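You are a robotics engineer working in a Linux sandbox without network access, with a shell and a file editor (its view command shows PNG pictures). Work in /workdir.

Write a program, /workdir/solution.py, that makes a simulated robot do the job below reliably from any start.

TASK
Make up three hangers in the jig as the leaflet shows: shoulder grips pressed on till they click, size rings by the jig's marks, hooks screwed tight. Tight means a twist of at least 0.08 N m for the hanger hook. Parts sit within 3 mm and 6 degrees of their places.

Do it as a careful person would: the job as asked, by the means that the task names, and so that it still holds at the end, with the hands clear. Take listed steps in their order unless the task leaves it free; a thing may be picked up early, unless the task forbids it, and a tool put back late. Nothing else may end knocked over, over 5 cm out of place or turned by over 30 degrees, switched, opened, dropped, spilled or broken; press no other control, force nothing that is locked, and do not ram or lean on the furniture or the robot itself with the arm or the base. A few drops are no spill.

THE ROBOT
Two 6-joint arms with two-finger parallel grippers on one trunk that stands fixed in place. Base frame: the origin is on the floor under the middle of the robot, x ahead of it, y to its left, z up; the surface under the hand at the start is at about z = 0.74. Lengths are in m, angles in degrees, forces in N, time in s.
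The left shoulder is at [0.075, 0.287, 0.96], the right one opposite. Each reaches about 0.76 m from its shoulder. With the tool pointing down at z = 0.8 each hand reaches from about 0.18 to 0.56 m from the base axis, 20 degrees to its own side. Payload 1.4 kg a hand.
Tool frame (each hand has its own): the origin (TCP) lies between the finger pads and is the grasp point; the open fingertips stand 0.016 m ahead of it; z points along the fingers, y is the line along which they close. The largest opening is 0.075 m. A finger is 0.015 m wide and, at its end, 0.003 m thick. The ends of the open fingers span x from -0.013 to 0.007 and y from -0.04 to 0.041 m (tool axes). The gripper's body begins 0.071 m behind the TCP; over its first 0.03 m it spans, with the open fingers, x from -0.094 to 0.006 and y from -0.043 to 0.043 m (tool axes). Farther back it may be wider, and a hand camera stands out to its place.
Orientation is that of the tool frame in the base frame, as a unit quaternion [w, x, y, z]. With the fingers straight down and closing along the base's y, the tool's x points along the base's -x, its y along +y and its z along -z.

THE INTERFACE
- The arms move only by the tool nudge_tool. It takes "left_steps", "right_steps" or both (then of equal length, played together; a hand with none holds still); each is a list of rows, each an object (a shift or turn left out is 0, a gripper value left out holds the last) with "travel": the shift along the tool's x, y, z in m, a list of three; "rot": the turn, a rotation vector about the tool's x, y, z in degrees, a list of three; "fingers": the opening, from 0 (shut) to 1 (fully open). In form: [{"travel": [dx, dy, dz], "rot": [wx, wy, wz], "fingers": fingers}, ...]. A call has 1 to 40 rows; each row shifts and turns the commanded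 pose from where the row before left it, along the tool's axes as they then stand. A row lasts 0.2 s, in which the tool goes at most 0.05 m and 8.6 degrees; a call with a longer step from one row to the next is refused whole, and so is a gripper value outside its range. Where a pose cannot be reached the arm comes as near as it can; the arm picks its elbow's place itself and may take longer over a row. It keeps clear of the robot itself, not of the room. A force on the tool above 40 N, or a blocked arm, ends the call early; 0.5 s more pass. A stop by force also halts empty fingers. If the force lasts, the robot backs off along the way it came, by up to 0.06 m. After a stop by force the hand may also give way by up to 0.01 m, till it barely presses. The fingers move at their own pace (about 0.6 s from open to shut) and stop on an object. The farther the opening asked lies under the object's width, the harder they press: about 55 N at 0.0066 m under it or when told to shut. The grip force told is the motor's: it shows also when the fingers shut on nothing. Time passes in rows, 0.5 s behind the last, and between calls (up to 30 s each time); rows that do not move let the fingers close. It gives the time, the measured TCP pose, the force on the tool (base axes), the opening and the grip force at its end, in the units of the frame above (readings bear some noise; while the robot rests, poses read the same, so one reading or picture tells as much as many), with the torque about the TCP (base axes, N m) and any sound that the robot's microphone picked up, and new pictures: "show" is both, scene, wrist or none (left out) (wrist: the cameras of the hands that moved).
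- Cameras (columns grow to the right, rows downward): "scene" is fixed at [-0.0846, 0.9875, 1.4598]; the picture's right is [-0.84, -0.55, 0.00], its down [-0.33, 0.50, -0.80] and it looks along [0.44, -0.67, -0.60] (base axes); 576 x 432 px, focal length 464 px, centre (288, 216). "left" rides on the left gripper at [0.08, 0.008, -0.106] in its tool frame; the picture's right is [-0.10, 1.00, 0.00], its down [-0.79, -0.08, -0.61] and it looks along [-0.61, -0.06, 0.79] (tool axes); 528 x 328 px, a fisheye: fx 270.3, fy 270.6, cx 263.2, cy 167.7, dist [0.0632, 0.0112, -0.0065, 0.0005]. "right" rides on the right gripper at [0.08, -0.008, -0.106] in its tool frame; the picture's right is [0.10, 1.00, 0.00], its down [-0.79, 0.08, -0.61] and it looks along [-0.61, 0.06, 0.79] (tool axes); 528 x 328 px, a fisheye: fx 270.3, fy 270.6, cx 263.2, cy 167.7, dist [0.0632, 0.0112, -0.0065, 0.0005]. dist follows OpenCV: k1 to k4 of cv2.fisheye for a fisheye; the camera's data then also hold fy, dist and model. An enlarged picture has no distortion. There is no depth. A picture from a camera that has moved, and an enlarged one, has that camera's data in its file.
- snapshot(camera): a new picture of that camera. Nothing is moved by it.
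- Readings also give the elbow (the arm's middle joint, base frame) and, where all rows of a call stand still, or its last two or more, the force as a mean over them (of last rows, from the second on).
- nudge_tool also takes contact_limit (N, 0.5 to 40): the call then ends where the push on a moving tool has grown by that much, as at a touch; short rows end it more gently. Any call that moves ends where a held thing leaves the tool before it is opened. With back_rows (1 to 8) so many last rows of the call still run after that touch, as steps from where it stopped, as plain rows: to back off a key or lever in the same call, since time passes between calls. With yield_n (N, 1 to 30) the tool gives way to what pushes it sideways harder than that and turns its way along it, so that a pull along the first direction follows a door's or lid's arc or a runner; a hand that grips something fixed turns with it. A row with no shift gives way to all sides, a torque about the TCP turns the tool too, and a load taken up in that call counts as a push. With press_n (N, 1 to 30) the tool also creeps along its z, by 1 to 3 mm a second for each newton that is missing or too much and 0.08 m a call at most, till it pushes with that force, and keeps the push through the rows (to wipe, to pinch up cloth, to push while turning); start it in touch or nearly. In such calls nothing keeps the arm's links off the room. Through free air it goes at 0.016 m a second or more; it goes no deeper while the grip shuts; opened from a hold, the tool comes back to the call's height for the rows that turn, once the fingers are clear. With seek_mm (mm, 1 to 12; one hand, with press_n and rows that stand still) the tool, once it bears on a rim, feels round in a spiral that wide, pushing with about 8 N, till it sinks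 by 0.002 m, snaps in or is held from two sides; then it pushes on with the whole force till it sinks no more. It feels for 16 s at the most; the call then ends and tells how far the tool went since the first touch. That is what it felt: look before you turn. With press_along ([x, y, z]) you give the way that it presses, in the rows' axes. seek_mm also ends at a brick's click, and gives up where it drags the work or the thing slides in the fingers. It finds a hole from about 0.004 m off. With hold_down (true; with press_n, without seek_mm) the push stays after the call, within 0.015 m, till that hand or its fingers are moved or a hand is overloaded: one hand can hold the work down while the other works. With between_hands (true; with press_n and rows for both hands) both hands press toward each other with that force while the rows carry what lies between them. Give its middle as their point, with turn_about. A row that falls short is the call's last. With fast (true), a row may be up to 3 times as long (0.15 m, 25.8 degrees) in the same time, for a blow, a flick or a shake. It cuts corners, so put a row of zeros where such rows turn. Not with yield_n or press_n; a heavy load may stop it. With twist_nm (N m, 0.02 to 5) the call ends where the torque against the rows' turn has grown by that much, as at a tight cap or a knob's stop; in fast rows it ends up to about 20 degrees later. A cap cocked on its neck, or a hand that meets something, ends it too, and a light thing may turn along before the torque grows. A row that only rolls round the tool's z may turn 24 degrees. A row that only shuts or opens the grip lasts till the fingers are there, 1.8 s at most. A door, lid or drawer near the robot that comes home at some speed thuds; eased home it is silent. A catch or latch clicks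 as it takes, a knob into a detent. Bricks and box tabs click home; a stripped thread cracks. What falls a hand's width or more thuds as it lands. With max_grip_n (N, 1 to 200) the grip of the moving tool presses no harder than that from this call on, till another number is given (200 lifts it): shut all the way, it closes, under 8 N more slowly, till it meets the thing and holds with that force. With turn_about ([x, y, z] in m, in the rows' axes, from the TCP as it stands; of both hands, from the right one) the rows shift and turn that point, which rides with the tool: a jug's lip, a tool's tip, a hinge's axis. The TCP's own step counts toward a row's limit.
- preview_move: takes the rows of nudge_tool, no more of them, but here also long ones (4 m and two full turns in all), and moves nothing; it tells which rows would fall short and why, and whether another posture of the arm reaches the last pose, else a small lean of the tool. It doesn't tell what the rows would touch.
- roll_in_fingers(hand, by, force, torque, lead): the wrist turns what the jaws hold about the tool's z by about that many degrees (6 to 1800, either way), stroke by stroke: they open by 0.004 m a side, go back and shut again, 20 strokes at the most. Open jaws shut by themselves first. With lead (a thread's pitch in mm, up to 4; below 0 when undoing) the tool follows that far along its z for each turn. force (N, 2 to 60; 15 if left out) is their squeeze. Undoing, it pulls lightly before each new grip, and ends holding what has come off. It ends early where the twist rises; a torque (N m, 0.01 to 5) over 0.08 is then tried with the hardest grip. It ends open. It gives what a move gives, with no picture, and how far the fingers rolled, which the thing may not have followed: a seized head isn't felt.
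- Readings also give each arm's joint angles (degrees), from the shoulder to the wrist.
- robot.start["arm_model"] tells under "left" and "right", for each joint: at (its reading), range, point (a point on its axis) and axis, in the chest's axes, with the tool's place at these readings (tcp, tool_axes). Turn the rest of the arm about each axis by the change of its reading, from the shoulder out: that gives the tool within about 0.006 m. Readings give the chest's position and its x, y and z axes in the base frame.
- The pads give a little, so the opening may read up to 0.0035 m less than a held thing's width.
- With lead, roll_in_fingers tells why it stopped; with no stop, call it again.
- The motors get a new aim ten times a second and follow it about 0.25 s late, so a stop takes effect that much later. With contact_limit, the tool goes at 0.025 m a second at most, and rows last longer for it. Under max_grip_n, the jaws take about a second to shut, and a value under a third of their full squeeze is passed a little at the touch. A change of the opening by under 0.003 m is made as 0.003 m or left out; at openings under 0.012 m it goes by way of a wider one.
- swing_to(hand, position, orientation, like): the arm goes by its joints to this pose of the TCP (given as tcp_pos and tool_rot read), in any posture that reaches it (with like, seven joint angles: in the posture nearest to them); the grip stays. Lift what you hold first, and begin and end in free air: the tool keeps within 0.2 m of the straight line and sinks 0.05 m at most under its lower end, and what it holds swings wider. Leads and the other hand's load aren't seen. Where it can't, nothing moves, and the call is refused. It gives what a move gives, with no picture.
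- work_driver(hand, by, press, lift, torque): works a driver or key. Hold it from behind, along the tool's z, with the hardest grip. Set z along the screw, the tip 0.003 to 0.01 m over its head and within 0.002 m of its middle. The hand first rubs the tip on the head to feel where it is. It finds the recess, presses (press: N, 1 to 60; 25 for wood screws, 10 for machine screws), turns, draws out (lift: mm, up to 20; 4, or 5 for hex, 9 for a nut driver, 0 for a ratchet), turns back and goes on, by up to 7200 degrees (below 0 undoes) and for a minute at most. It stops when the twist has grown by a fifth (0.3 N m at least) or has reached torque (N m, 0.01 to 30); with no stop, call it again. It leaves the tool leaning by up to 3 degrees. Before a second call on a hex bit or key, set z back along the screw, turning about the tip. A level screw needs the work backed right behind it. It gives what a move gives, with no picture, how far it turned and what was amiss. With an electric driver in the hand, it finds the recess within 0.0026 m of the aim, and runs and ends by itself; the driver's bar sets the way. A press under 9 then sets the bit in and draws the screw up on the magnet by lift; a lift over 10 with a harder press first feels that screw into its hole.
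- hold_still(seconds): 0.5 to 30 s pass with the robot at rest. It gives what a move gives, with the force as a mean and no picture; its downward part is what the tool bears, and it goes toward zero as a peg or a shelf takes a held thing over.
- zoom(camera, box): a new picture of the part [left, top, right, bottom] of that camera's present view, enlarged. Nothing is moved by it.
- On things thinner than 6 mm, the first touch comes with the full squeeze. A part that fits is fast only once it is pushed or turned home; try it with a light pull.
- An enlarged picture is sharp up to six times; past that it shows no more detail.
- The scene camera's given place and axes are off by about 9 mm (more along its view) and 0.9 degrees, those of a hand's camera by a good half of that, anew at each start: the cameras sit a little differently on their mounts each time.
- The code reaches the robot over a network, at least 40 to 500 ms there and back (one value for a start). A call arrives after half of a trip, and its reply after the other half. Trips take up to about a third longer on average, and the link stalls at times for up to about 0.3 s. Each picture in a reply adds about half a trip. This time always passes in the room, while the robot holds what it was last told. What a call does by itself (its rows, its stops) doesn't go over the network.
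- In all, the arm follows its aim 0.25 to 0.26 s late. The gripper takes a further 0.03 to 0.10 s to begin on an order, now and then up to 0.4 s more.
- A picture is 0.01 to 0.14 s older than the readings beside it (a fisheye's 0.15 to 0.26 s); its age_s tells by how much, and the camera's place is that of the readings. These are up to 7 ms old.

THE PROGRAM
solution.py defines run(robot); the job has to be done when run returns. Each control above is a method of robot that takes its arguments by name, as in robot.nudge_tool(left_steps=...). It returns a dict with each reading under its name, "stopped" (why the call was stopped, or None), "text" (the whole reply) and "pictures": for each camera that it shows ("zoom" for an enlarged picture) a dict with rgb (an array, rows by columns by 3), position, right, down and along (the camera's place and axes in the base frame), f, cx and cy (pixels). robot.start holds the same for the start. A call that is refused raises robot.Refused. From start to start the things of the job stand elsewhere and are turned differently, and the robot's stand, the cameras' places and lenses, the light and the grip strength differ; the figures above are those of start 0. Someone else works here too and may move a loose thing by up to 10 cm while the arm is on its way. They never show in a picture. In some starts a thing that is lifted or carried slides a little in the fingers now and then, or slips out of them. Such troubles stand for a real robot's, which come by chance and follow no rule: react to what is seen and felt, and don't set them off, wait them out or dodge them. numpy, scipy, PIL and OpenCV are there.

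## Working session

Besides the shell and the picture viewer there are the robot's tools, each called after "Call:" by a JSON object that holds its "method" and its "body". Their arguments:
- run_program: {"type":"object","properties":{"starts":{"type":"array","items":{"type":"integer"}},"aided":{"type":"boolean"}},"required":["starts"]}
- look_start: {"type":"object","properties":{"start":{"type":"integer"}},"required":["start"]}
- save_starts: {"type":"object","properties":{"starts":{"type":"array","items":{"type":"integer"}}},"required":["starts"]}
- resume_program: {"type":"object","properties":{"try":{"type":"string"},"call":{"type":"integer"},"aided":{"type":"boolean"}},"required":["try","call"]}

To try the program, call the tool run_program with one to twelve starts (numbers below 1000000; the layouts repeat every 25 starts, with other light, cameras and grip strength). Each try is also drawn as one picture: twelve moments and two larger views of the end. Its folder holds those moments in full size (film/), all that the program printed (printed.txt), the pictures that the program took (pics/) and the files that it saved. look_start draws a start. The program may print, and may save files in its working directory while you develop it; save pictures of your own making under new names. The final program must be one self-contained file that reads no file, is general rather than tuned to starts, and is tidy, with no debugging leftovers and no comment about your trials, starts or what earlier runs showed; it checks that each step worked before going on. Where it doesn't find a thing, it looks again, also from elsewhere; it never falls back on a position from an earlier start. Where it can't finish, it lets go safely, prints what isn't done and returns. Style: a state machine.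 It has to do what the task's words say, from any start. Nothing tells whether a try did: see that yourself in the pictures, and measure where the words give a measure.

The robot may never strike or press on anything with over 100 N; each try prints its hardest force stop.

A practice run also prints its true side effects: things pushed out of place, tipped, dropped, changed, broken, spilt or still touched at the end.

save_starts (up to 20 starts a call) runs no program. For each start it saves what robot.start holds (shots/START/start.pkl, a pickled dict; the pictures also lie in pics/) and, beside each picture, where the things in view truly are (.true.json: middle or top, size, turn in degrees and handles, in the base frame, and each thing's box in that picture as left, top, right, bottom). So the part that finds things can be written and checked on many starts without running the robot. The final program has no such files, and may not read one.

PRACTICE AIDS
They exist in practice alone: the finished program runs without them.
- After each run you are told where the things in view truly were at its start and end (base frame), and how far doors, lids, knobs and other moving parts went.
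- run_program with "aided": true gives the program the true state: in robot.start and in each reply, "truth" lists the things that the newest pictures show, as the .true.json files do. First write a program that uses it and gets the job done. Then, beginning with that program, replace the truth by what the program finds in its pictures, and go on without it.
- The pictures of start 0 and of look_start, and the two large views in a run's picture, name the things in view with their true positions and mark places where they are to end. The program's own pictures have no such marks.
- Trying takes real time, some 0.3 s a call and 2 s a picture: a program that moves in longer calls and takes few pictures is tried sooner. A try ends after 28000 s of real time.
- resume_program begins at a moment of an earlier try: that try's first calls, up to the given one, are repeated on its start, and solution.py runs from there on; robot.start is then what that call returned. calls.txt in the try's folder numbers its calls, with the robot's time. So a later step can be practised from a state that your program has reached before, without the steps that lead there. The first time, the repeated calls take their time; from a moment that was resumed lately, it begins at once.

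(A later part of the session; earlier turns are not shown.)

```bash
cd /workdir && cat src/c_parts.py src/d_calibration.py src/f_finding.py
```

```text
# ---------------------------------------------------------------- the things of the job (outlines in mm)

TABLE = 0.74
SLOTS = (-70 * MM, 0.0, 70 * MM)
PLATE_HEIGHT, REST_HEIGHT, COMB_HEIGHT = 12.1 * MM, 30.1 * MM, 32 * MM
BAR_HEIGHT, STUD_HEIGHT, NOTCH_MIDDLE = 74 * MM, 99 * MM, 156.2 * MM
GRIP_HEIGHT, GRIP_SEAT = 15.7 * MM, 11 * MM
LOOP_RADIUS, LOOP_HEIGHT, THREAD_DEPTH = 22 * MM, 59.8 * MM, 11 * MM
HOLDER_HEIGHT, PEG_HEIGHT = 12.2 * MM, 22 * MM
PEGS = (-70 * MM, 0.0, 70 * MM)
LOOP_ANGLES = np.linspace(236, -15, 15) * DEG
HOOK_WIRE = np.array([(0, 0, 18.5), (0, 0, 32)] + [(22 * np.cos(a), 0, 59.8 + 22 * np.sin(a)) for a in LOOP_ANGLES])
FERRULE_MIDDLE = np.array([0, 0, 7.5 * MM])
STUD_CORNERS = extrude(disc(2.1, 8), 2, 73, 99)
STUD_EDGES = path_edges(np.linspace((0, 0, 74.5), (0, 0, 97), 40), 2.4)


def make_jig():
    """Origin: middle of the plate's underside; x runs across the slots, y along them."""
    prisms = []
    for s in (-1, 1):
        prisms.append(block(-95, 95, s * 142.2, s * 194.7, 12.1, 29.8))
        stop = [(180.7, 29.8), (195, 29.8), (195, 39.05), (185, 39.05), (180.7, 34)]
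        prisms.append(extrude([(s * y, z) for y, z in stop], 0, -95, 95))
        for a, b in ((-99.85, -76.55), (-63.45, -6.55), (6.55, 63.45), (76.55, 99.85)):
            post = [(a, 12.1), (b, 12.1), (b, 68), (b - 3.8, 76), (a + 3.8, 76), (a, 68)]
            prisms.append(extrude(post, 1, s * 75 - 6.95, s * 75 + 6.95))
    plate = block(-104, 104, -198.2, 198.2, 0.2, 12.1)
    edges = [edge for corners in prisms for edge in prism_edges(corners)] + prism_edges(plate)[4:8]
    return Shape(prisms + [plate], edges)


def make_bar():
    """Origin: on the stud's axis, level with the feet; y runs along the bar, z along the stud."""
    half = [(0, 45.4), (22.45, 45.4), (132.6, 1.3), (178.5, 1.3), (178.5, 22.2), (174.8, 22.2), (173.5, 18.2),
            (138.8, 18.2), (136.8, 22.6), (132.2, 22.9), (21.9, 72.3), (0, 72.3)]
    wood = [block(-4.55, 4.55, -21.9, 21.9, 45.4, 72.3)]
    edges = list(STUD_EDGES)
    for s in (-1, 1):
        for corners in ((1, 2, 9, 10), (2, 7, 8, 9), (2, 3, 6, 7), (3, 4, 5, 6)):
            wood.append(extrude([(s * half[k][0], half[k][1]) for k in corners], 0, -4.55, 4.55))
        for x in (-4.55, 4.55):
            edges += path_edges([(x, s * y, z) for y, z in half], 1.3)
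        edges += path_edges([(-4.55, s * 178.5, 22.2), (4.55, s * 178.5, 22.2)], 1.3)
    return Shape([rounded(corners, 1.3) for corners in wood] + [STUD_CORNERS], edges)


def make_grip():
    """Origin: between the feet; y runs along the channel."""
    legs = [extrude([(s * 10.25, 0), (s * 10.25, 9.5), (s * 6.3, 9.5), (s * 6.3, 2), (s * 8, 0)], 1, -16, 16)
            for s in (-1, 1)]
    back = block(-9.35, 9.35, -15.1, 15.1, 10.3, 14.9)
    return Shape(legs + [rounded(back, 0.8)],
                 prism_edges(legs[0]) + prism_edges(legs[1]) + prism_edges(back, 0.8)[4:], MM)


def make_ring():
    edges = rim(10.03, 0.7) + rim(10.03, 13.15) + rim(9.3, 14) + rim(2.9, 13.9)
    return Shape([np.vstack([extrude(disc(10.03), 2, 0.7, 13.15), extrude(disc(9.3), 2, 0, 13.9)])],
                 edges + path_edges(np.linspace((0, 0, 0.7), (0, 0, 13.15), 20), 10.03), MM)


def make_hook():
    """Origin: middle of the ferrule's mouth; the loop lies in the x-z plane and is open toward +x."""
    edges = rim(6.42, 0) + rim(6.42, 14) + path_edges(np.linspace((0, 0, 0), (0, 0, 14), 25), 6.42)
    rods = [rounded(np.array([a, b]) * MM, 1.2) for a, b in itertools.pairwise(HOOK_WIRE[::2])]
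    return Shape([np.vstack([extrude(disc(6.42), 2, 0, 14), extrude(disc(2.2), 2, 14, 18.5)])] + rods,
                 edges + path_edges(HOOK_WIRE, 1.7), 1.5 * MM)


def make_holder():
    """Origin: middle of the underside; the pegs stand along x."""
    plate = block(-94.7, 94.7, -21.75, 21.75, 0, 11.6)
    return Shape([plate], prism_edges(plate))


JIG, BAR, GRIP, RING, HOOK, HOLDER = make_jig(), make_bar(), make_grip(), make_ring(), make_hook(), make_holder()
STUD = Shape([STUD_CORNERS], STUD_EDGES)
# The leaflet on its stand, with some room to spare. Origin: middle of its lower edge, from which it leans back.
LEAFLET = prism_shape(extrude([(-8, 0), (118, 275), (145, 275), (200, 0)], 1, -218, 218))
LEAFLET_WIDTH, LEAFLET_LEAN = 420 * MM, 26


# ---------------------------------------------------------------- the robot (link and tool frames)

LIMBS = {1: prism_shape(block(-38, 38, -45, 45, 40, 290)), 2: prism_shape(block(-92, 25, -42, 42, -20, 250)),
         3: prism_shape(block(-40, 40, -42, 42, -20, 105))}


def camera_mount(hand):
    s = SIDE[hand]
    along = unit([-0.609, -0.0597 * s, 0.791])
    down = unit(np.cross(along, [-0.0975 * s, 0.9952, 0]))
    pose = shift(0.08, 0.008 * s, -0.106)
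    pose[:3, :3] = np.c_[np.cross(down, along), down, along]
    return pose


def finger_points(points, side, gap):
    return (np.array(points, float) + [0, gap / MM / 2, 0]) * [1, side, 1]


def finger_outline(gap):
    """The edges of both fingers that their own camera sees against the room."""
    inner = [(6.7, 0, 15.4), (-2.4, 0, 15.2), (-11.8, -0.1, 7.5), (-19.1, -0.1, -2.2), (-39.3, 0.5, -30.6)]
    outer = [(6.7, 2.6, 15.4), (7.3, 7.05, -12.1), (7.6, 13.4, -28.2), (8.1, 22.9, -52.6)]
    core = [(6.5, 0.2, 15), (-2.2, 0.2, 15), (-17.5, 0.2, -2), (6.7, 0.2, -2), (6.5, 2.3, 15), (7, 6.7, -12)]
    edges = [edge for side in (-1, 1) for path in (inner, outer, [(6.7, 0.7, 16.1), (6.7, 2, 16.1)])
             for edge in path_edges(finger_points(path, side, gap))]
    return Shape([finger_points(core, side, gap) * MM for side in (-1, 1)], edges, MM)


@functools.lru_cache(maxsize=None)
def hand_shape(gap_mm, with_camera=True):
    """Fingers, body and camera, for what they hide and what they may hit."""
    tip = [(6.7, 0, 16), (-2.4, 0, 16), (6.7, 2.6, 16), (-2.4, 2.6, 16), (-11.8, 0, 7.5), (-11.8, 3.5, 7.5),
           (7.3, 0, -12), (7.3, 7, -12), (-26.5, 0, -12), (-26.5, 5, -12)]
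    root = tip[6:] + [(8.3, 2, -71), (8.1, 24, -52), (8.3, 27, -71), (-39.3, 0.5, -30.6), (-88, 2, -53),
                      (-88, 2, -71), (-88, 24, -71), (-88, 20, -53)]
    solids = [finger_points(points, side, gap_mm * MM) * MM for side in (-1, 1) for points in (tip, root)]
    rail = max(46, gap_mm / 2 + 25)
    solids += [block(-94, 9, -rail, rail, -96, -64), extrude(disc(33, 8) - [44, 0], 2, -200, -96)]
    camera = extrude([(91, -97.5), (108, -119.5), (86, -137), (69, -114.5)], 1, -22, 22)
    solids += [camera, extrude([(80, -112), (90, -133), (-15, -150), (-15, -122)], 1, -16, 16)] * with_camera
    return Shape(solids, [(corners[a], corners[b], 0.0) for corners in solids
                          for a, b in {tuple(sorted(pair)) for face in ConvexHull(corners).simplices
                                       for pair in itertools.combinations(face, 2)}], 6 * MM)


# ---------------------------------------------------------------- where an arm truly is

class Calibration:
    """A Kalman filter for the gap between an arm's joint readings and its true pose.

    The rows of the state are, per joint: offset, backlash, sag per N m, play under gravity;
    then as steps in mm and degrees: the base's error, the tool's error, and a local error
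    that fades as the arm moves on.
    """
    MEAN = np.array([[0, 0, 0, 2.5, 0, 0], [-0.1, -0.07, 0, 0, -0.07, -0.07], [0, 0, 0, 0.6, 0, 0],
                     [0, 0, 0, 0.35, 0, 0], [0] * 6, [0] * 6, [0] * 6], float)
    DOUBT = np.array([[1.5, 1.5, 1.5, 2, 3, 3], [0.05] * 6, [0, 0.08, 0.08, 0.4, 0.3, 0], [0, 0, 0, 0.25, 0.08, 0],
                      [25, 25, 8, 0.8, 0.8, 2], [1, 1, 1, 0.4, 0.4, 0.4], [0.7, 0.7, 0.7, 0.1, 0.1, 0.1]])
    PICTURE_NOISE = np.array([0.15, 0.15, 0.15, 0.03, 0.03, 0.03]) * MM_DEG
    FADE = 40.0

    def __init__(self, hand):
        self.hand, self.state = hand, self.MEAN.copy()
        self.covariance = np.diag(self.DOUBT.ravel() ** 2)

    def _terms(self, q, trend):
        torques = gravity_torques(q, self.hand)
        return np.array([np.ones(6), trend, torques, np.tanh(torques / 0.05)])

    def base_error(self):
        base = shift(*arm_base(self.hand))
        return base @ from_step(self.state[4] * MM_DEG) @ inverse(base)

    def _tool_error(self):
        return from_step((self.state[5] + self.state[6]) * MM_DEG)

    def _joint_error(self, q, trend):
        return (self.state[:4] * self._terms(q, trend)).sum(0)

    def links(self, q, trend=np.zeros(6)):
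        base = self.base_error()
        links = [base @ link for link in link_poses(q + self._joint_error(q, trend), self.hand)]
        return links[:-1] + [links[-1] @ self._tool_error()]

    def tool(self, q, trend=np.zeros(6)):
        return self.links(q, trend)[-1]

    def rough_joints(self, poses):
        """Readings for an array of tool poses, to within a degree."""
        return joints_for(inverse(self.base_error()) @ poses @ inverse(self._tool_error()), self.hand) - self.state[0]

    def joints(self, pose, trend=np.zeros(6)):
        """The readings at which the tool has this pose; NaN where it is out of reach."""
        q = self.rough_joints(pose)
        return q + self.state[0] - self._joint_error(q, trend)

    def sensitivity(self, q, trend):
        """The tool's step per unit of each entry of the state."""
        true = q + self._joint_error(q, trend)
        tool = forward(true, self.hand)
        per_joint = np.kron(np.eye(2), tool[:3, :3].T) @ jacobian(true, self.hand)
        per_base = step_map(inverse(tool) @ shift(*arm_base(self.hand))) * MM_DEG
        return np.hstack([per_joint * term for term in self._terms(q, trend)] + [per_base] + [np.diag(MM_DEG)] * 2)

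    def fade(self, travel):
        keep = np.r_[np.ones(36), np.full(6, np.exp(-travel / self.FADE))]
        self.state = self.state * keep.reshape(7, 6)
        self.covariance = self.covariance * np.outer(keep, keep) + np.diag((1 - keep ** 2) * self.DOUBT.ravel() ** 2)

    def _seen_from(self, q, trend, pose):
        to_thing = step_map(inverse(pose) @ self.tool(q, trend))
        slope = -to_thing @ self.sensitivity(q, trend)
        return slope, slope @ self.covariance @ slope.T + to_thing @ np.diag(self.PICTURE_NOISE ** 2) @ to_thing.T

    def doubt(self, q, trend, pose):
        """Covariance of where a thing at this pose will seem to be, in the thing's axes."""
        return self._seen_from(q, trend, pose)[1]

    def learn(self, q, trend, pose, fit, own_doubt):
        """Takes in a fit of a thing that has this pose to within a doubt of its own."""
        slope, doubt = self._seen_from(q, trend, pose)
        doubt = doubt + own_doubt
        gain = self.covariance @ slope.T @ np.linalg.inv(doubt)
        self.state = self.state + (gain @ step_between(pose, fit.pose)).reshape(7, 6)
        self.covariance = self.covariance - gain @ (doubt - fit.covariance) @ gain.T


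# ---------------------------------------------------------------- finding things on the table

def resting(shape, turn):
    """The pose, turned like this one, in which a shape touches the level 0 with its middle over the origin."""
    return shift(*-carry(turn, shape.middle)[:2], -carry(turn, shape.corners)[:, 2].min()) @ turn


# A kind's shape and colours, the radius of a close look at it, and the support that a fit needs. Then the stances
# in which it may rest on the table and, for the first of these, the height of its top and the turns that differ.
Kind = collections.namedtuple('Kind', 'shape colours radius support stances top turns')
UPRIGHT, BAR_LYING = np.eye(4), shift(0.0495, 0, 0.006) @ ry(-90)
HOOK_LYING = [resting(HOOK, rx(94) @ rz(turn)) for turn in (0, 180)]
HOOK_PROPPED = [resting(HOOK, rx(pitch) @ rz(turn)) for pitch in (83, 103) for turn in (0, 180)]
RING_TUMBLED = [resting(RING, ry(90))]
GRIP_TUMBLED = [resting(GRIP, turn) for turn in (ry(90), ry(180), rx(90), ry(-90), rx(-90))]
KINDS = {'jig': Kind(JIG, ['pale'], 0.2, 0.76, [UPRIGHT], 0.02, range(-12, 13, 4)),
         'holder': Kind(HOLDER, ['pale'], 0.12, 0.62, [UPRIGHT], 0.011, range(0, 180, 5)),
         'bar': Kind(BAR, ['brown'], 0.1, 0.65, [BAR_LYING, BAR_LYING @ rz(180), UPRIGHT], 0.009, range(0, 360, 4)),
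         'ring': Kind(RING, ['yellow', 'green', 'red'], 0.045, 0.58, [UPRIGHT, *RING_TUMBLED], 0.009, [0]),
         'grip': Kind(GRIP, ['pale'], 0.045, 0.62, [UPRIGHT, *GRIP_TUMBLED], 0.012, range(0, 180, 15)),
         'hook': Kind(HOOK, ['brass'], 0.065, 0.55, [*HOOK_LYING, UPRIGHT], 0.005, range(0, 360, 4))}
CELL = 3 * MM


class Thing:
    """A thing and where it is taken to be; `askew` marks a part that has to be set in its place anew."""

    askew = False

    def __init__(self, kind, pose, colour=None):
        self.kind, self.shape, self.pose = kind, KINDS[kind].shape, pose
        self.colour, self.least_support = colour or KINDS[kind].colours[0], KINDS[kind].support

    @property
    def middle(self):
        return carry(self.pose, self.shape.middle)

    @property
    def stance(self):
        """The way of resting on the table that is nearest to how the thing is turned."""
        return max(KINDS[self.kind].stances, key=lambda stance: stance[2, :3] @ self.pose[2, :3])

    @property
    def fallen(self):
        """Whether this is a hook that lies, which it may do at a slant."""
        return self.kind == 'hook' and self.stance is not UPRIGHT

    def foot(self):
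        """The thing's lowest point."""
        corners = carry(self.pose, self.shape.corners)
        return corners[corners[:, 2].argmin()]

    def doubt(self, slide, turn):
        """Covariance, in the thing's axes, of a slide (mm) and a turn (degrees) on what it rests on."""
        lean = 5 if self.fallen else 1.5 if self.kind == 'hook' else 0.4
        about = self.foot() if self.fallen else self.pose[:3, 3]
        return spread([slide, slide, 0.4, lean, lean, turn], inverse(self.pose) @ shift(*about))

    def slide_to(self, pose):
        """Takes on just that part of a new pose that is a slide and a turn on a level, or a fallen hook's slant."""
        floor = self.foot()[2]
        self.pose = pose if self.fallen else rz(heading(pose[:3, :3] @ self.pose[0, :3])) @ self.pose
        self.pose = shift(*(carry(pose, self.shape.middle) - self.middle)[:2], floor - self.foot()[2]) @ self.pose


def covered(view, screens):
    """The pixels that these placed shapes cover."""
    mask = np.zeros(view.rgb.shape[:2], np.uint8)
    for shape, pose in screens:
        for solid in shape.solids:
            corners = carry(inverse(view.pose) @ pose, solid.corners[::len(solid.corners) // 24 + 1])
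            points = np.vstack([(corners + corner) / 2 for corner in corners])
            pixels = view.pixels(points[points[:, 2] > 0.01]).clip(-3000, 3000).astype(np.int32)
            if len(pixels):
                cv2.fillConvexPoly(mask, cv2.convexHull(pixels), 1)
    return cv2.dilate(mask, np.ones((5, 5))) > 0


def table_tone(view, screens):
    """The logarithms of the red, green and blue of the bare table in a picture."""
    rows, columns = np.nonzero(~covered(view, screens))
    rows, columns = rows[::7], columns[::7]
    x, y = view.on_level(np.c_[columns, rows], TABLE)[:, :2].T
    pixels = np.log(view.smooth[rows, columns][(x > 0.25) & (x < 0.75) & (abs(y) < 0.8)] + 6)
    pixels = pixels[pixels[:, 1] > np.percentile(pixels[:, 1], 80) - 0.4]
    warmth = pixels[:, 0] - pixels[:, 2]
    return np.median(pixels[abs(warmth - np.percentile(warmth, 75)) < 0.05], axis=0)


@functools.lru_cache(maxsize=None)
def footprint(kind, turn):
    """A thing seen from above, as a filter that scores 1 for a perfect match."""
    shape, pose = KINDS[kind].shape, rz(turn) @ KINDS[kind].stances[0]
    half = int(shape.radius / CELL) + 8
    inside = np.zeros((2 * half + 1, 2 * half + 1), np.uint8)
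    for solid in shape.solids:
        cells = carry(pose, solid.corners)[:, 1::-1] / CELL + half
        cv2.fillConvexPoly(inside, cv2.convexHull((cells * 16).astype(np.int32)), 1, shift=4)
    border = cv2.dilate(inside, np.ones((11, 11))) - cv2.dilate(inside, np.ones((3, 3)))
    return (inside / inside.sum() - border / border.sum()).astype(np.float32)


def level_grid(low, high, z, step=CELL):
    """Points between two corners on a level, as an array of rows and columns."""
    return np.stack(np.meshgrid(*(np.arange(a, b, step) for a, b in zip(low, high)), [z], indexing='ij'), -1)[:, :, 0]


def resting_guesses(view, screens, kind, low, high, most):
    """What looks like this kind of thing on the table between two corners, the likeliest first."""
    shape, colours, _, _, stances, top, turns = KINDS[kind]
    grid = level_grid(low - shape.radius - 0.02, high + shape.radius + 0.02, TABLE + top)
    pixels, guesses = view.project(grid), []
    seen = view.inside(pixels) & (view.sample(pixels, covered(view, screens).astype(np.float32)) < 0.5)
    allowed = ((grid[..., :2] >= low) & (grid[..., :2] <= high)).all(-1)
    for colour in colours:
        level = np.where(seen, view.shows(colour, pixels) - 0.5, 0).astype(np.float32)
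        best, turned = np.zeros(level.shape), np.zeros(level.shape)
        for turn in turns:
            score = cv2.filter2D(level, -1, footprint(kind, turn), borderType=cv2.BORDER_CONSTANT) * allowed
            best, turned = np.maximum(best, score), np.where(score > best, turn, turned)
        for _ in range(most):
            cell = np.unravel_index(best.argmax(), best.shape)
            if best[cell] < 0.4:
                break
            pose = shift(*grid[cell][:2], TABLE) @ rz(turned[cell]) @ stances[0]
            guesses.append((best[cell], Thing(kind, pose, colour)))
            best[np.linalg.norm(grid - grid[cell], axis=2) < min(shape.radius, 0.04) + 0.004] = 0
    return [thing for _, thing in sorted(guesses, key=lambda guess: -guess[0])]


def hook_guesses(view, screens, low, high):
    """Per patch of brass between two corners that is as thick as a ferrule: the hooks whose wire is on brass too."""
    pixels = np.dstack(np.indices(view.rgb.shape[:2])[::-1])
    hidden = covered(view, [(shape, pose) for shape, pose in screens if shape not in (HOLDER, JIG)])
    brass = (view.shows('brass', pixels) & ~hidden).astype(np.uint8)
    depth, off = (cv2.distanceTransform(mask, cv2.DIST_L2, 5) for mask in (brass, 1 - brass))
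    off = np.where(hidden, 2, off.clip(max=5) - 0.5 * depth.clip(max=2)).astype(np.float32)
    places = view.on_level(pixels, TABLE + FERRULE_MIDDLE[2])
    depth = depth * np.linalg.norm(places - view.pose[:3, 3], axis=2) / view.focal[0]
    depth[((places[..., :2] < low) | (places[..., :2] > high)).any(-1)] = 0
    turns, groups = np.array([rz(turn) for turn in KINDS['hook'].turns]), []
    for _ in range(12):
        peak, choices = np.unravel_index(depth.argmax(), depth.shape), []
        if depth[peak] < 3.5 * MM:
            break
        depth[np.linalg.norm(places - places[peak], axis=2) < 14 * MM] = 0
        for stance in (UPRIGHT, *HOOK_LYING, *HOOK_PROPPED):
            ferrule = carry(stance, FERRULE_MIDDLE)
            poses = shift(*view.on_level(pixels[peak], TABLE + ferrule[2])) @ turns @ shift(*-ferrule) @ stance
            misses = view.sample(view.project(carry_each(poses, HOOK_WIRE * MM)), off).mean(1)
            choices.append((misses.min(), Thing('hook', poses[misses.argmin()])))
        groups.append(sorted(choices, key=lambda choice: choice[0])[:4])
    return [[hook for _, hook in group] for group in sorted(groups, key=lambda group: group[0][0]) if group[0][0] < 1.2]


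def leaflet_scores(view, screens, poses):
    """For each of these poses of the leaflet: how much of its rim is pale, less how much just outside it is."""
    hidden, scores = covered(view, screens).astype(np.float32), 0
    for inset in (7 * MM, -7 * MM):
        half = LEAFLET_WIDTH / 2 - inset
        corners = [(0, -half, 0.25), (0, -half, inset), (0, half, inset), (0, half, 0.25)]
        points = carry(ry(LEAFLET_LEAN), np.vstack([np.linspace(a, b, 20) for a, b in itertools.pairwise(corners)]))
        pixels = view.project(carry_each(poses, points))
        seen = view.inside(pixels) & (view.sample(pixels, hidden) < 0.5)
        scores = scores + np.sign(inset) * (seen * (view.shows('pale', pixels) - 0.5)).sum(1)
    return scores


def mark_patches(view, screens, jig):
    """Per ring colour: the places across the jig, on a millimetre grid, at which its plate shows that colour."""
    grid = level_grid((-0.1, -0.065), (0.1, 0.065), PLATE_HEIGHT + 0.3 * MM, MM).reshape(-1, 3)
    grid = grid[unhidden(view, carry(jig.pose, grid), screens, 0.0)]
    pixels = view.project(carry(jig.pose, grid))[None]
    return {colour: grid[view.shows(colour, pixels)[0], 0] for colour in KINDS['ring'].colours} if len(grid) else {}
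```

```bash
cd /workdir && cat src/g_cell.py
```

```text
# ---------------------------------------------------------------- the work place, and ways through it

TRUNK = Shape([block(-200, 150, -480, 480, 780, 915), block(-20, 130, -380, 380, 915, 1010)])
WAY_MARGIN, TRUNK_MARGIN = 22 * MM, 12 * MM


def lifted(arm, q, height):
    """A posture above this one, drawn in toward the shoulder if the arm is too short for it."""
    tool = arm.model.tool(q)
    inward = unit(np.r_[(arm_base(arm.hand) - tool[:3, 3])[:2], 0])
    for back in (0, 0.03, 0.06):
        above = arm.model.rough_joints(shift(*inward * back) @ raised(tool, height))
        if np.isfinite(strain(above)):
            return above
    return q - SHOULDER * height / 0.009


class Cell:
    """Both arms, all that is known of the things around them, and free ways among these."""

    def __init__(self, robot):
        self.robot, self.arms = robot, [Arm(robot, hand) for hand in SIDE]
        self.jig, self.things, self.random = None, [], np.random.default_rng(0)
        self.furniture, self.leaflet_scores = [], 0

    def of_kind(self, kind):
        return [thing for thing in self.things if thing.kind == kind]

    def other(self, arm):
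        return self.arms[self.arms[0] is arm]

    def by_nearness(self, point):
        return sorted(self.arms, key=lambda arm: np.linalg.norm(point - arm_base(arm.hand)))

    def placed(self, ignore=()):
        return [(thing.shape, thing.pose) for thing in [self.jig, *self.things] if thing and thing not in ignore]

    def obstacles(self, ignore=()):
        return self.placed(ignore) + self.furniture

    def screens(self, ignore=()):
        """What may hide a thing from a camera."""
        return [arm.screen() for arm in self.arms] + self.obstacles(ignore)

    def rooms(self, arm, q, gap, ignore=(), alone=False, most=0.03):
        """How far the arm stays from each thing in a posture; `alone` leaves out load, table and other arm."""
        def limb_room(points, radius, shape, pose):
            return shape.distance(carry(inverse(pose), points), most + radius) - radius

        links, hand = arm.model.links(q), hand_shape(round(gap / MM))
        upper_arm = np.linspace(links[1][:3, 3], links[2][:3, 3], 8)
        forearm = np.vstack([np.linspace(links[k][:3, 3], links[k + 1][:3, 3], 6) for k in (2, 3)])
        moving, obstacles = [(hand, links[-1])], self.obstacles((*ignore, arm.load)) + [(TRUNK, arm.model.base_error())]
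        rooms = [separation(hand, forward(q, arm.hand), TRUNK, shift(TRUNK_MARGIN), most)]
        if not alone:
            moving += [(arm.load.shape, links[-1] @ arm.hold)] if arm.load else []
            obstacles += self.other(arm).body()
            rooms += [carry(pose, shape.points)[:, 2].min() - TABLE for shape, pose in moving]
        rooms += [min(limb_room(forearm, 0.04, *obstacle), *(separation(*part, *obstacle, most) for part in moving))
                  for obstacle in obstacles]
        rooms += [limb_room(forearm, 0.04, *part) for part in moving[1:]]
        return np.array(rooms + [limb_room(upper_arm, 0.035, *part) for part in moving])

    def _leg_is_free(self, arm, a, b, rooms_a, rooms_b):
        """Whether the straight way between two postures keeps its distance from each thing, or gains it from an end.

        The less room there is, the closer together the postures are that are tried.
        """
        speeds = np.array([jacobian(q, arm.hand) @ (b - a) for q in np.linspace(a, b, 3)]).reshape(-1, 2, 3)
        length = (np.linalg.norm(speeds, axis=2) @ [1, 0.12]).max()
        stretches = [(0.0, rooms_a.min(), length, rooms_b.min())]
        for start, room_start, end, room_end in stretches:
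            if end - start > max(6 * MM, 0.6 * (room_start + room_end)):
                at = (start + end) / 2
                need = np.minimum(rooms_a + 0.08 * at, rooms_b + 0.08 * (length - at)).clip(max=WAY_MARGIN + MM)
                rooms = self.rooms(arm, a + (b - a) * at / length, arm.gap)
                if (rooms < need - 2.5 * MM).any():
                    return False
                stretches += [(start, room_start, at, rooms.min()), (at, rooms.min(), end, room_end)]
        return True

    def _way(self, arm, goal, samples):
        """The shortest free way through postures that lie above and about the straight one, or None.

        Where there is little room, going sideways counts for more than going up or down.
        """
        random = self.random
        nodes = [arm.q, goal] + [lifted(arm, q, height) for q in (arm.q, goal) for height in (0.025, 0.05, 0.1, 0.16)]
        for _ in range(samples):
            blend = arm.q + (goal - arm.q) * np.clip(random.uniform(-0.2, 1.2) + random.normal(0, 0.2, 6), 0, 1)
            nodes.append(lifted(arm, blend, random.uniform(0, 0.22)) + random.normal(0, samples / 20, 6))
        nodes = np.clip(nodes, JOINT_LOW + 2, JOINT_HIGH - 2)
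        nodes[:2] = arm.q, goal
        rooms = np.array([self.rooms(arm, q, arm.gap) for q in nodes])
        at_ends = (rooms[:2].min(0) - MM).clip(max=WAY_MARGIN / 2)
        usable = np.r_[(rooms[:10] > at_ends).all(1), (rooms[10:] > WAY_MARGIN).all(1)]
        lengths = np.linalg.norm((nodes[:, None] - nodes) * [1, 1.5, 1, 0.5, 0.5, 0.4], axis=2) + 3
        places = np.array([forward(q, arm.hand)[:2, 3] for q in nodes])
        sideways = np.linalg.norm(places[:, None] - places, axis=2).clip(max=0.04) / 0.04
        tight = (1 - rooms.min(1) / WAY_MARGIN).clip(0, 1)
        lengths += 60 * sideways * (tight[:, None] + tight)
        lengths, free = np.where(np.outer(usable, usable), lengths, np.inf), set()
        for _ in range(3 * samples + 30):
            before, route = dijkstra(lengths, indices=1, return_predecessors=True)[1], [0]
            if before[0] < 0:
                break
            while route[-1] != 1:
                route.append(before[route[-1]])
            for leg in zip(route, route[1:]):
                if leg not in free and not self._leg_is_free(arm, *nodes[[*leg]], *rooms[[*leg]]):
                    lengths[leg] = lengths[leg[::-1]] = np.inf
                    break
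                free.add(leg)
            else:
                return list(nodes[route[1:]])
        return None

    def travel(self, arm, goal):
        """Takes the arm to these joint readings by a free way."""
        if not np.isfinite(goal).all():
            raise Trouble(f'the {arm.hand} arm cannot reach that far')
        if not arm.synced:
            arm.sync()
        path = next(filter(None, (self._way(arm, goal, samples) for samples in (0, 60, 250, 600))), None)
        if not path:
            raise Trouble(f'no free way for the {arm.hand} arm')
        arm.move(path, 0.6 if arm.load else 1.0)
        arm.sync()

    def park(self, arm):
        if not arm.parked:
            self.travel(arm, PARKED)

    def move_to_vantage(self, arm, point, distance, steep=25, turn=0):
        """Takes the camera to where it sees a point about `steep` degrees off the vertical; tells whether it can."""
        self.park(self.other(arm))
        radial, poses, costs = heading(point - arm_base(arm.hand)), [], []
        for azimuth, slant, far in itertools.product(range(-60, 61, 15), range(-10, 71, 10), (0.85, 1, 1.2, 1.5, 2)):
            camera = aimed(radial + azimuth, slant - 23) @ arm.camera
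            camera[:3, 3] = point - aimed(radial + azimuth, slant)[:3, 2] * distance * far
            poses.append(camera @ inverse(arm.camera))
            costs.append(((azimuth - turn) / 45) ** 2 + ((slant - steep) / 25) ** 2 + 8 * np.log(far) ** 2)
        joints = arm.model.rough_joints(np.array(poses))
        for k in cheapest(np.array(costs) + strain(joints), 40):
            if self.rooms(arm, joints[k], arm.gap).min() > 0.025:
                self.travel(arm, joints[k])
                return True
        return False

    def eye_on(self, point, *vantage):
        """The nearest arm that can take its camera to such a vantage on a point, taken there; or None."""
        return next((arm for arm in self.by_nearness(point) if self.move_to_vantage(arm, point, *vantage)), None)

    def move_to_side_view(self, arm, points, across):
        """Takes the camera to where it sees these points at an angle to a level direction; tells whether it can."""
        middle, poses, costs = points.mean(0), [], []
        for azimuth, dip, far, aside, under in itertools.product(range(0, 360, 12), (12, 22, 32, 45),
                                                                 (0.2, 0.26, 0.33, 0.42), (-25, 0, 25), (0, 25)):
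            camera = aimed(azimuth + aside, 90 - dip - 23 - under) @ arm.camera
            camera[:3, 3] = middle - aimed(azimuth, 90 - dip)[:3, 2] * far
            poses.append(camera @ inverse(arm.camera))
            slant = angle_between(aimed(azimuth, 90 - dip)[:3, 2], across)
            costs.append(far / (np.sin(slant * DEG) ** 2 + 0.01) / 0.1 + dip / 30 + abs(aside) / 80 + under / 80)
        joints, other = arm.model.rough_joints(np.array(poses)), self.other(arm)
        screens = self.placed([other.load]) + other.body()
        for k in cheapest(np.array(costs) + strain(joints), 400):
            eye = (poses[k] @ arm.camera)[:3, 3]
            hidden = any(shape.hides(carry(inverse(pose), eye), carry(inverse(pose), points), 0).any()
                         for shape, pose in screens)
            if not hidden and self.rooms(arm, joints[k], arm.gap, most=0.06).min() > 0.05:
                self.travel(arm, joints[k])
                return True
        return False


# ---------------------------------------------------------------- looking at known things

JIG_CORNERS = np.array([0.3, -0.5]), np.array([0.8, 0.6])
WORK_CORNERS = np.array([-0.27, -0.68]), np.array([0.21, 0.68])
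# The play of what a part is set on, and of a part in the fingers (along the tool's axes).
PLAY = {'jig': np.zeros((6, 6)), 'holder': spread([1.5, 1.5, 0.4, 0.3, 0.3, 1]),
        'bar': spread([0.5, 0.7, 0.3, 0.1, 1.2, 0.3], shift(z=30 * MM))}
HOLD_PLAY = {'bar': [1.5, 0.5, 1.5, 1, 3, 1], 'grip': [1.5, 0.5, 1.5, 1, 3, 1],
             'ring': [1.5, 0.5, 1.5, 1, 3, 1], 'hook': [1.5, 0.7, 1.5, 2, 3, 2]}


def focus(thing, tool):
    """Where to look at a thing that a tool pose grasps: a bar is too long to be seen whole."""
    return tool[:3, 3] if thing.kind == 'bar' else thing.middle


def find(cell, arm, thing, doubt, point=None, radius=None, view=None, starts=(), rounds=5):
    """Fits a thing, near where it is taken to be, to a close look at it."""
    view = view or arm.look(thing.middle if point is None else point, radius or KINDS[thing.kind].radius)
    doubt = doubt + (0 if thing is arm.load else arm.model.doubt(arm.q, arm.trend, thing.pose))
    fit = search_fit(thing, [view], thing.pose, doubt, cell.screens([thing]), starts, rounds)
    NOTE('fit', arm, thing, [view], fit)
    return fit


def register(cell, arm, starts=()):
    """Corrects the arm's calibration by a look at the jig; tells whether the jig was seen."""
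    fit = find(cell, arm, cell.jig, PLAY['jig'], starts=starts, rounds=12)
    if fit.good:
        arm.model.learn(arm.q, arm.trend, cell.jig.pose, fit, PLAY['jig'])
    return fit.good


def sight(cell, arm, thing, slide, turn, point=None):
    """Finds a resting thing anew, and corrects the arm's calibration by it; tells whether it was seen."""
    doubt = thing.doubt(slide, turn)
    fit = find(cell, arm, thing, doubt, point)
    if fit.good:
        seen = inverse(arm.tool) @ fit.pose
        arm.model.learn(arm.q, arm.trend, thing.pose, fit, doubt)
        thing.slide_to(arm.tool @ seen)
    return fit.good


def sight_load(cell, arm):
    """Finds how the load sits in the fingers; tells whether it could."""
    thing = arm.load
    view = arm.look(focus(thing, arm.tool), KINDS[thing.kind].radius)
    for looseness in (1, 4):
        thing.pose = arm.tool @ arm.hold
        doubt = spread(np.multiply(HOLD_PLAY[thing.kind], looseness), inverse(arm.hold))
        fit = find(cell, arm, thing, doubt, view=view)
        if fit.good and fit.surprise < 30:
            thing.pose, arm.hold = fit.pose, inverse(arm.tool) @ fit.pose
            return True
    return False


def sight_at_spot(cell, eyes, thing, spot, offset=None, doubt=(2, 2, 2, 2, 2, 2), turns=()):
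    """Finds a thing together with what it goes on, from each of these arms' cameras. Gives the spot's pose as seen.

    The thing is the first arm's load, or else expected at an offset from the spot, perhaps with one of some turns.
    Each further picture is shifted so that it shows the spot where the first one does.
    """
    anchor, views, seen = spot.anchor, [], None
    height, radius = {'bar': (0.04, 0.2), 'hook': (0.03, 0.07)}.get(thing.kind, (0.012, 0.05))
    point = carry(spot.pose, [0, 0, height])
    thing.pose = thing.pose if offset is None else spot.pose @ offset
    for eye in eyes:
        view = eye.look(point, radius)
        fit = find(cell, eye, anchor, PLAY[anchor.kind], view=view)
        if fit.good:
            if anchor.kind == 'bar' and thing.kind != 'grip' and offset is None:
                stud = Fit(STUD, [view], fit.pose, np.array([1, 1, 0.01, 0.01, 0.01, 0.01]) * MM_DEG,
                           cell.screens([anchor]), (5, 3, 2))
                NOTE('stud', eye, view, fit, stud)
                fit = stud if stud.count >= 16 and stud.support > 0.7 else fit
            moved = fit.pose @ inverse(anchor.pose)
            seen = moved if seen is None else seen
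            view.pose = shift(*(carry(seen, spot.pose[:3, 3]) - carry(moved, spot.pose[:3, 3]))) @ view.pose
            views.append(view)
    if not views:
        raise Unseen(f'the {anchor.kind} is not to be seen')
    thing.pose = thing.pose if offset is None else seen @ thing.pose
    screens = cell.screens([thing, anchor]) + [(anchor.shape, seen @ anchor.pose)]
    fit = search_fit(thing, views, thing.pose, spread(doubt), screens, [thing.pose @ rz(turn) for turn in turns])
    NOTE('fit', eyes[0], thing, views, fit)
    if not fit.good:
        raise Unseen(f'the {thing.kind} is not to be seen at its spot', None if offset is None else thing)
    thing.pose = fit.pose
    if offset is None:
        eyes[0].hold = inverse(eyes[0].tool) @ fit.pose
    return seen @ spot.pose


# ---------------------------------------------------------------- looking for things

def look_for_jig(cell, arm):
    """Looks for the jig in the camera's whole view and ties the arm's calibration to it; tells whether it could."""
    view, screens = arm.look(), cell.screens([cell.jig])
    arm.tone = view.tone = table_tone(view, screens)
    for guess in resting_guesses(view, screens, 'jig', *JIG_CORNERS, 2):
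        close = arm.look(guess.middle, 0.23)
        fit = search_fit(guess, [close], guess.pose, spread([25, 20, 20, 4, 4, 5]), screens, rounds=30)
        NOTE('fit', arm, guess, [close], fit)
        if fit.good:
            cell.jig = cell.jig or Thing('jig', shift(*fit.pose[:2, 3], TABLE) @ rz(heading(fit.pose[:3, 0])))
            return register(cell, arm, [fit.pose])
    return False


def look_for_leaflet(cell, arm):
    """Places the leaflet, which the arms have to keep clear of, by all whole views of it so far."""
    grid = itertools.product(range(110, 350, 10), range(-120, 121, 10), range(-12, 13, 3))
    poses = cell.jig.pose @ np.array([shift(x * MM, y * MM) @ rz(turn) for x, y, turn in grid])
    cell.leaflet_scores += leaflet_scores(arm.look(), [arm.screen(), *cell.placed()], poses)
    cell.furniture = [(LEAFLET, poses[cell.leaflet_scores.argmax()])]
    NOTE('leaflet', (inverse(cell.jig.pose) @ cell.furniture[0][1])[:2, 3].round(2), cell.leaflet_scores.max())


def stands_alone(cell, thing):
    """Whether no known thing is where this one would be; a hook may lie on another thing."""
    point, room = (FERRULE_MIDDLE, 2 * MM) if thing.kind == 'hook' else (thing.shape.middle, 5 * MM)
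    return all(shape.distance(carry(inverse(pose) @ thing.pose, [point]), room) >= room
               for shape, pose in cell.obstacles())


def confirmed(cell, arm, guesses, slide, turn):
    """Whichever of these guesses at one thing a close look bears out best, or None; and the support of its fit."""
    view, pairs = arm.look(guesses[0].middle, 1.2 * guesses[0].shape.radius + 0.02), []
    for thing in guesses:
        fit = find(cell, arm, thing, thing.doubt(slide, turn), view=view, rounds=1 if guesses[1:] else 4)
        pairs.append((fit, thing))
        if (fit.support > 0.85 and thing.kind != 'hook') or max(fit.share for fit, _ in pairs) < 0.1:
            break
    fit, thing = max(pairs, key=lambda pair: pair[0].score)
    thing.slide_to(fit.pose)
    return thing if fit.good and fit.support > 0.66 and fit.share > 0.25 else None, fit.support


def guesses_in(view, screens, kind, corners, tumbled):
    """For each thing of a kind that a whole view seems to show: guesses at it in the poses that it may have."""
    if kind == 'hook':
        return hook_guesses(view, screens, *corners)
    stances, turns, groups = KINDS[kind].stances, sorted(range(-180, 180, 15), key=abs), []
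    for guess in resting_guesses(view, screens, kind, *corners, 8):
        poses = [guess.pose @ rz(turn) for turn in (turns[:12] if kind == 'grip' else [0])]
        if tumbled and kind in ('grip', 'ring'):
            poses += [guess.pose @ rz(turn) @ stance for turn in turns for stance in stances[1:4]]
        groups.append([Thing(kind, pose, guess.colour) for pose in poses])
    return groups


def lacks(cell, kind, colour=None):
    """Whether fewer such things are known than the job has."""
    known = [thing for thing in cell.of_kind(kind) if colour in (None, thing.colour)]
    return len(known) < (1 if kind == 'ring' and colour else {'holder': 1, 'grip': 6}.get(kind, 3))


def look_for_parts(cell, arm, kinds, tumbled):
    """Adds what the camera's whole view shows of the things of these kinds that are still missing from the table.

    A weak match is kept only if a nearer look bears it out.
    """
    view, corners, weak = arm.look(), [corner + cell.jig.pose[:2, 3] for corner in WORK_CORNERS], []
    for kind in kinds:
        for guesses in guesses_in(view, cell.screens(), kind, corners, tumbled) if lacks(cell, kind) else []:
            guesses = [guess for guess in guesses if lacks(cell, kind, guess.colour) and stands_alone(cell, guess)]
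            if guesses:
                thing, support = confirmed(cell, arm, guesses, 5, 15 if kind == 'grip' else 8)
                if thing and stands_alone(cell, thing):
                    cell.things.append(thing)
                    weak += [thing] * int(support < 0.74)
    for thing in weak:
        eye = cell.eye_on(thing.middle, 0.3, 30, 35)
        if not (eye and sight(cell, eye, thing, 5, 5)):
            cell.things.remove(thing)


def look_at_spot(cell, arm, guess):
    """Adds a part, unless it is known, if the camera shows it where it is guessed; a hook may have any turn."""
    if lacks(cell, guess.kind, guess.colour) and not part_at(cell, guess.kind, guess.pose):
        turns, doubt = (range(0, 360, 45), 15) if guess.kind == 'hook' else ([0], 2)
        thing, _ = confirmed(cell, arm, [Thing(guess.kind, guess.pose @ rz(t), guess.colour) for t in turns], 2, doubt)
        cell.things += [thing] if thing else []


def part_at(cell, kind, pose):
    """The part of this kind that is at the place of a pose, or None."""
    return next((part for part in cell.of_kind(kind) if np.linalg.norm(part.pose[:3, 3] - pose[:3, 3]) < 0.01), None)


def peg_feet(holder):
    return [holder.pose @ shift(peg, 0, HOLDER_HEIGHT) for peg in PEGS]
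```

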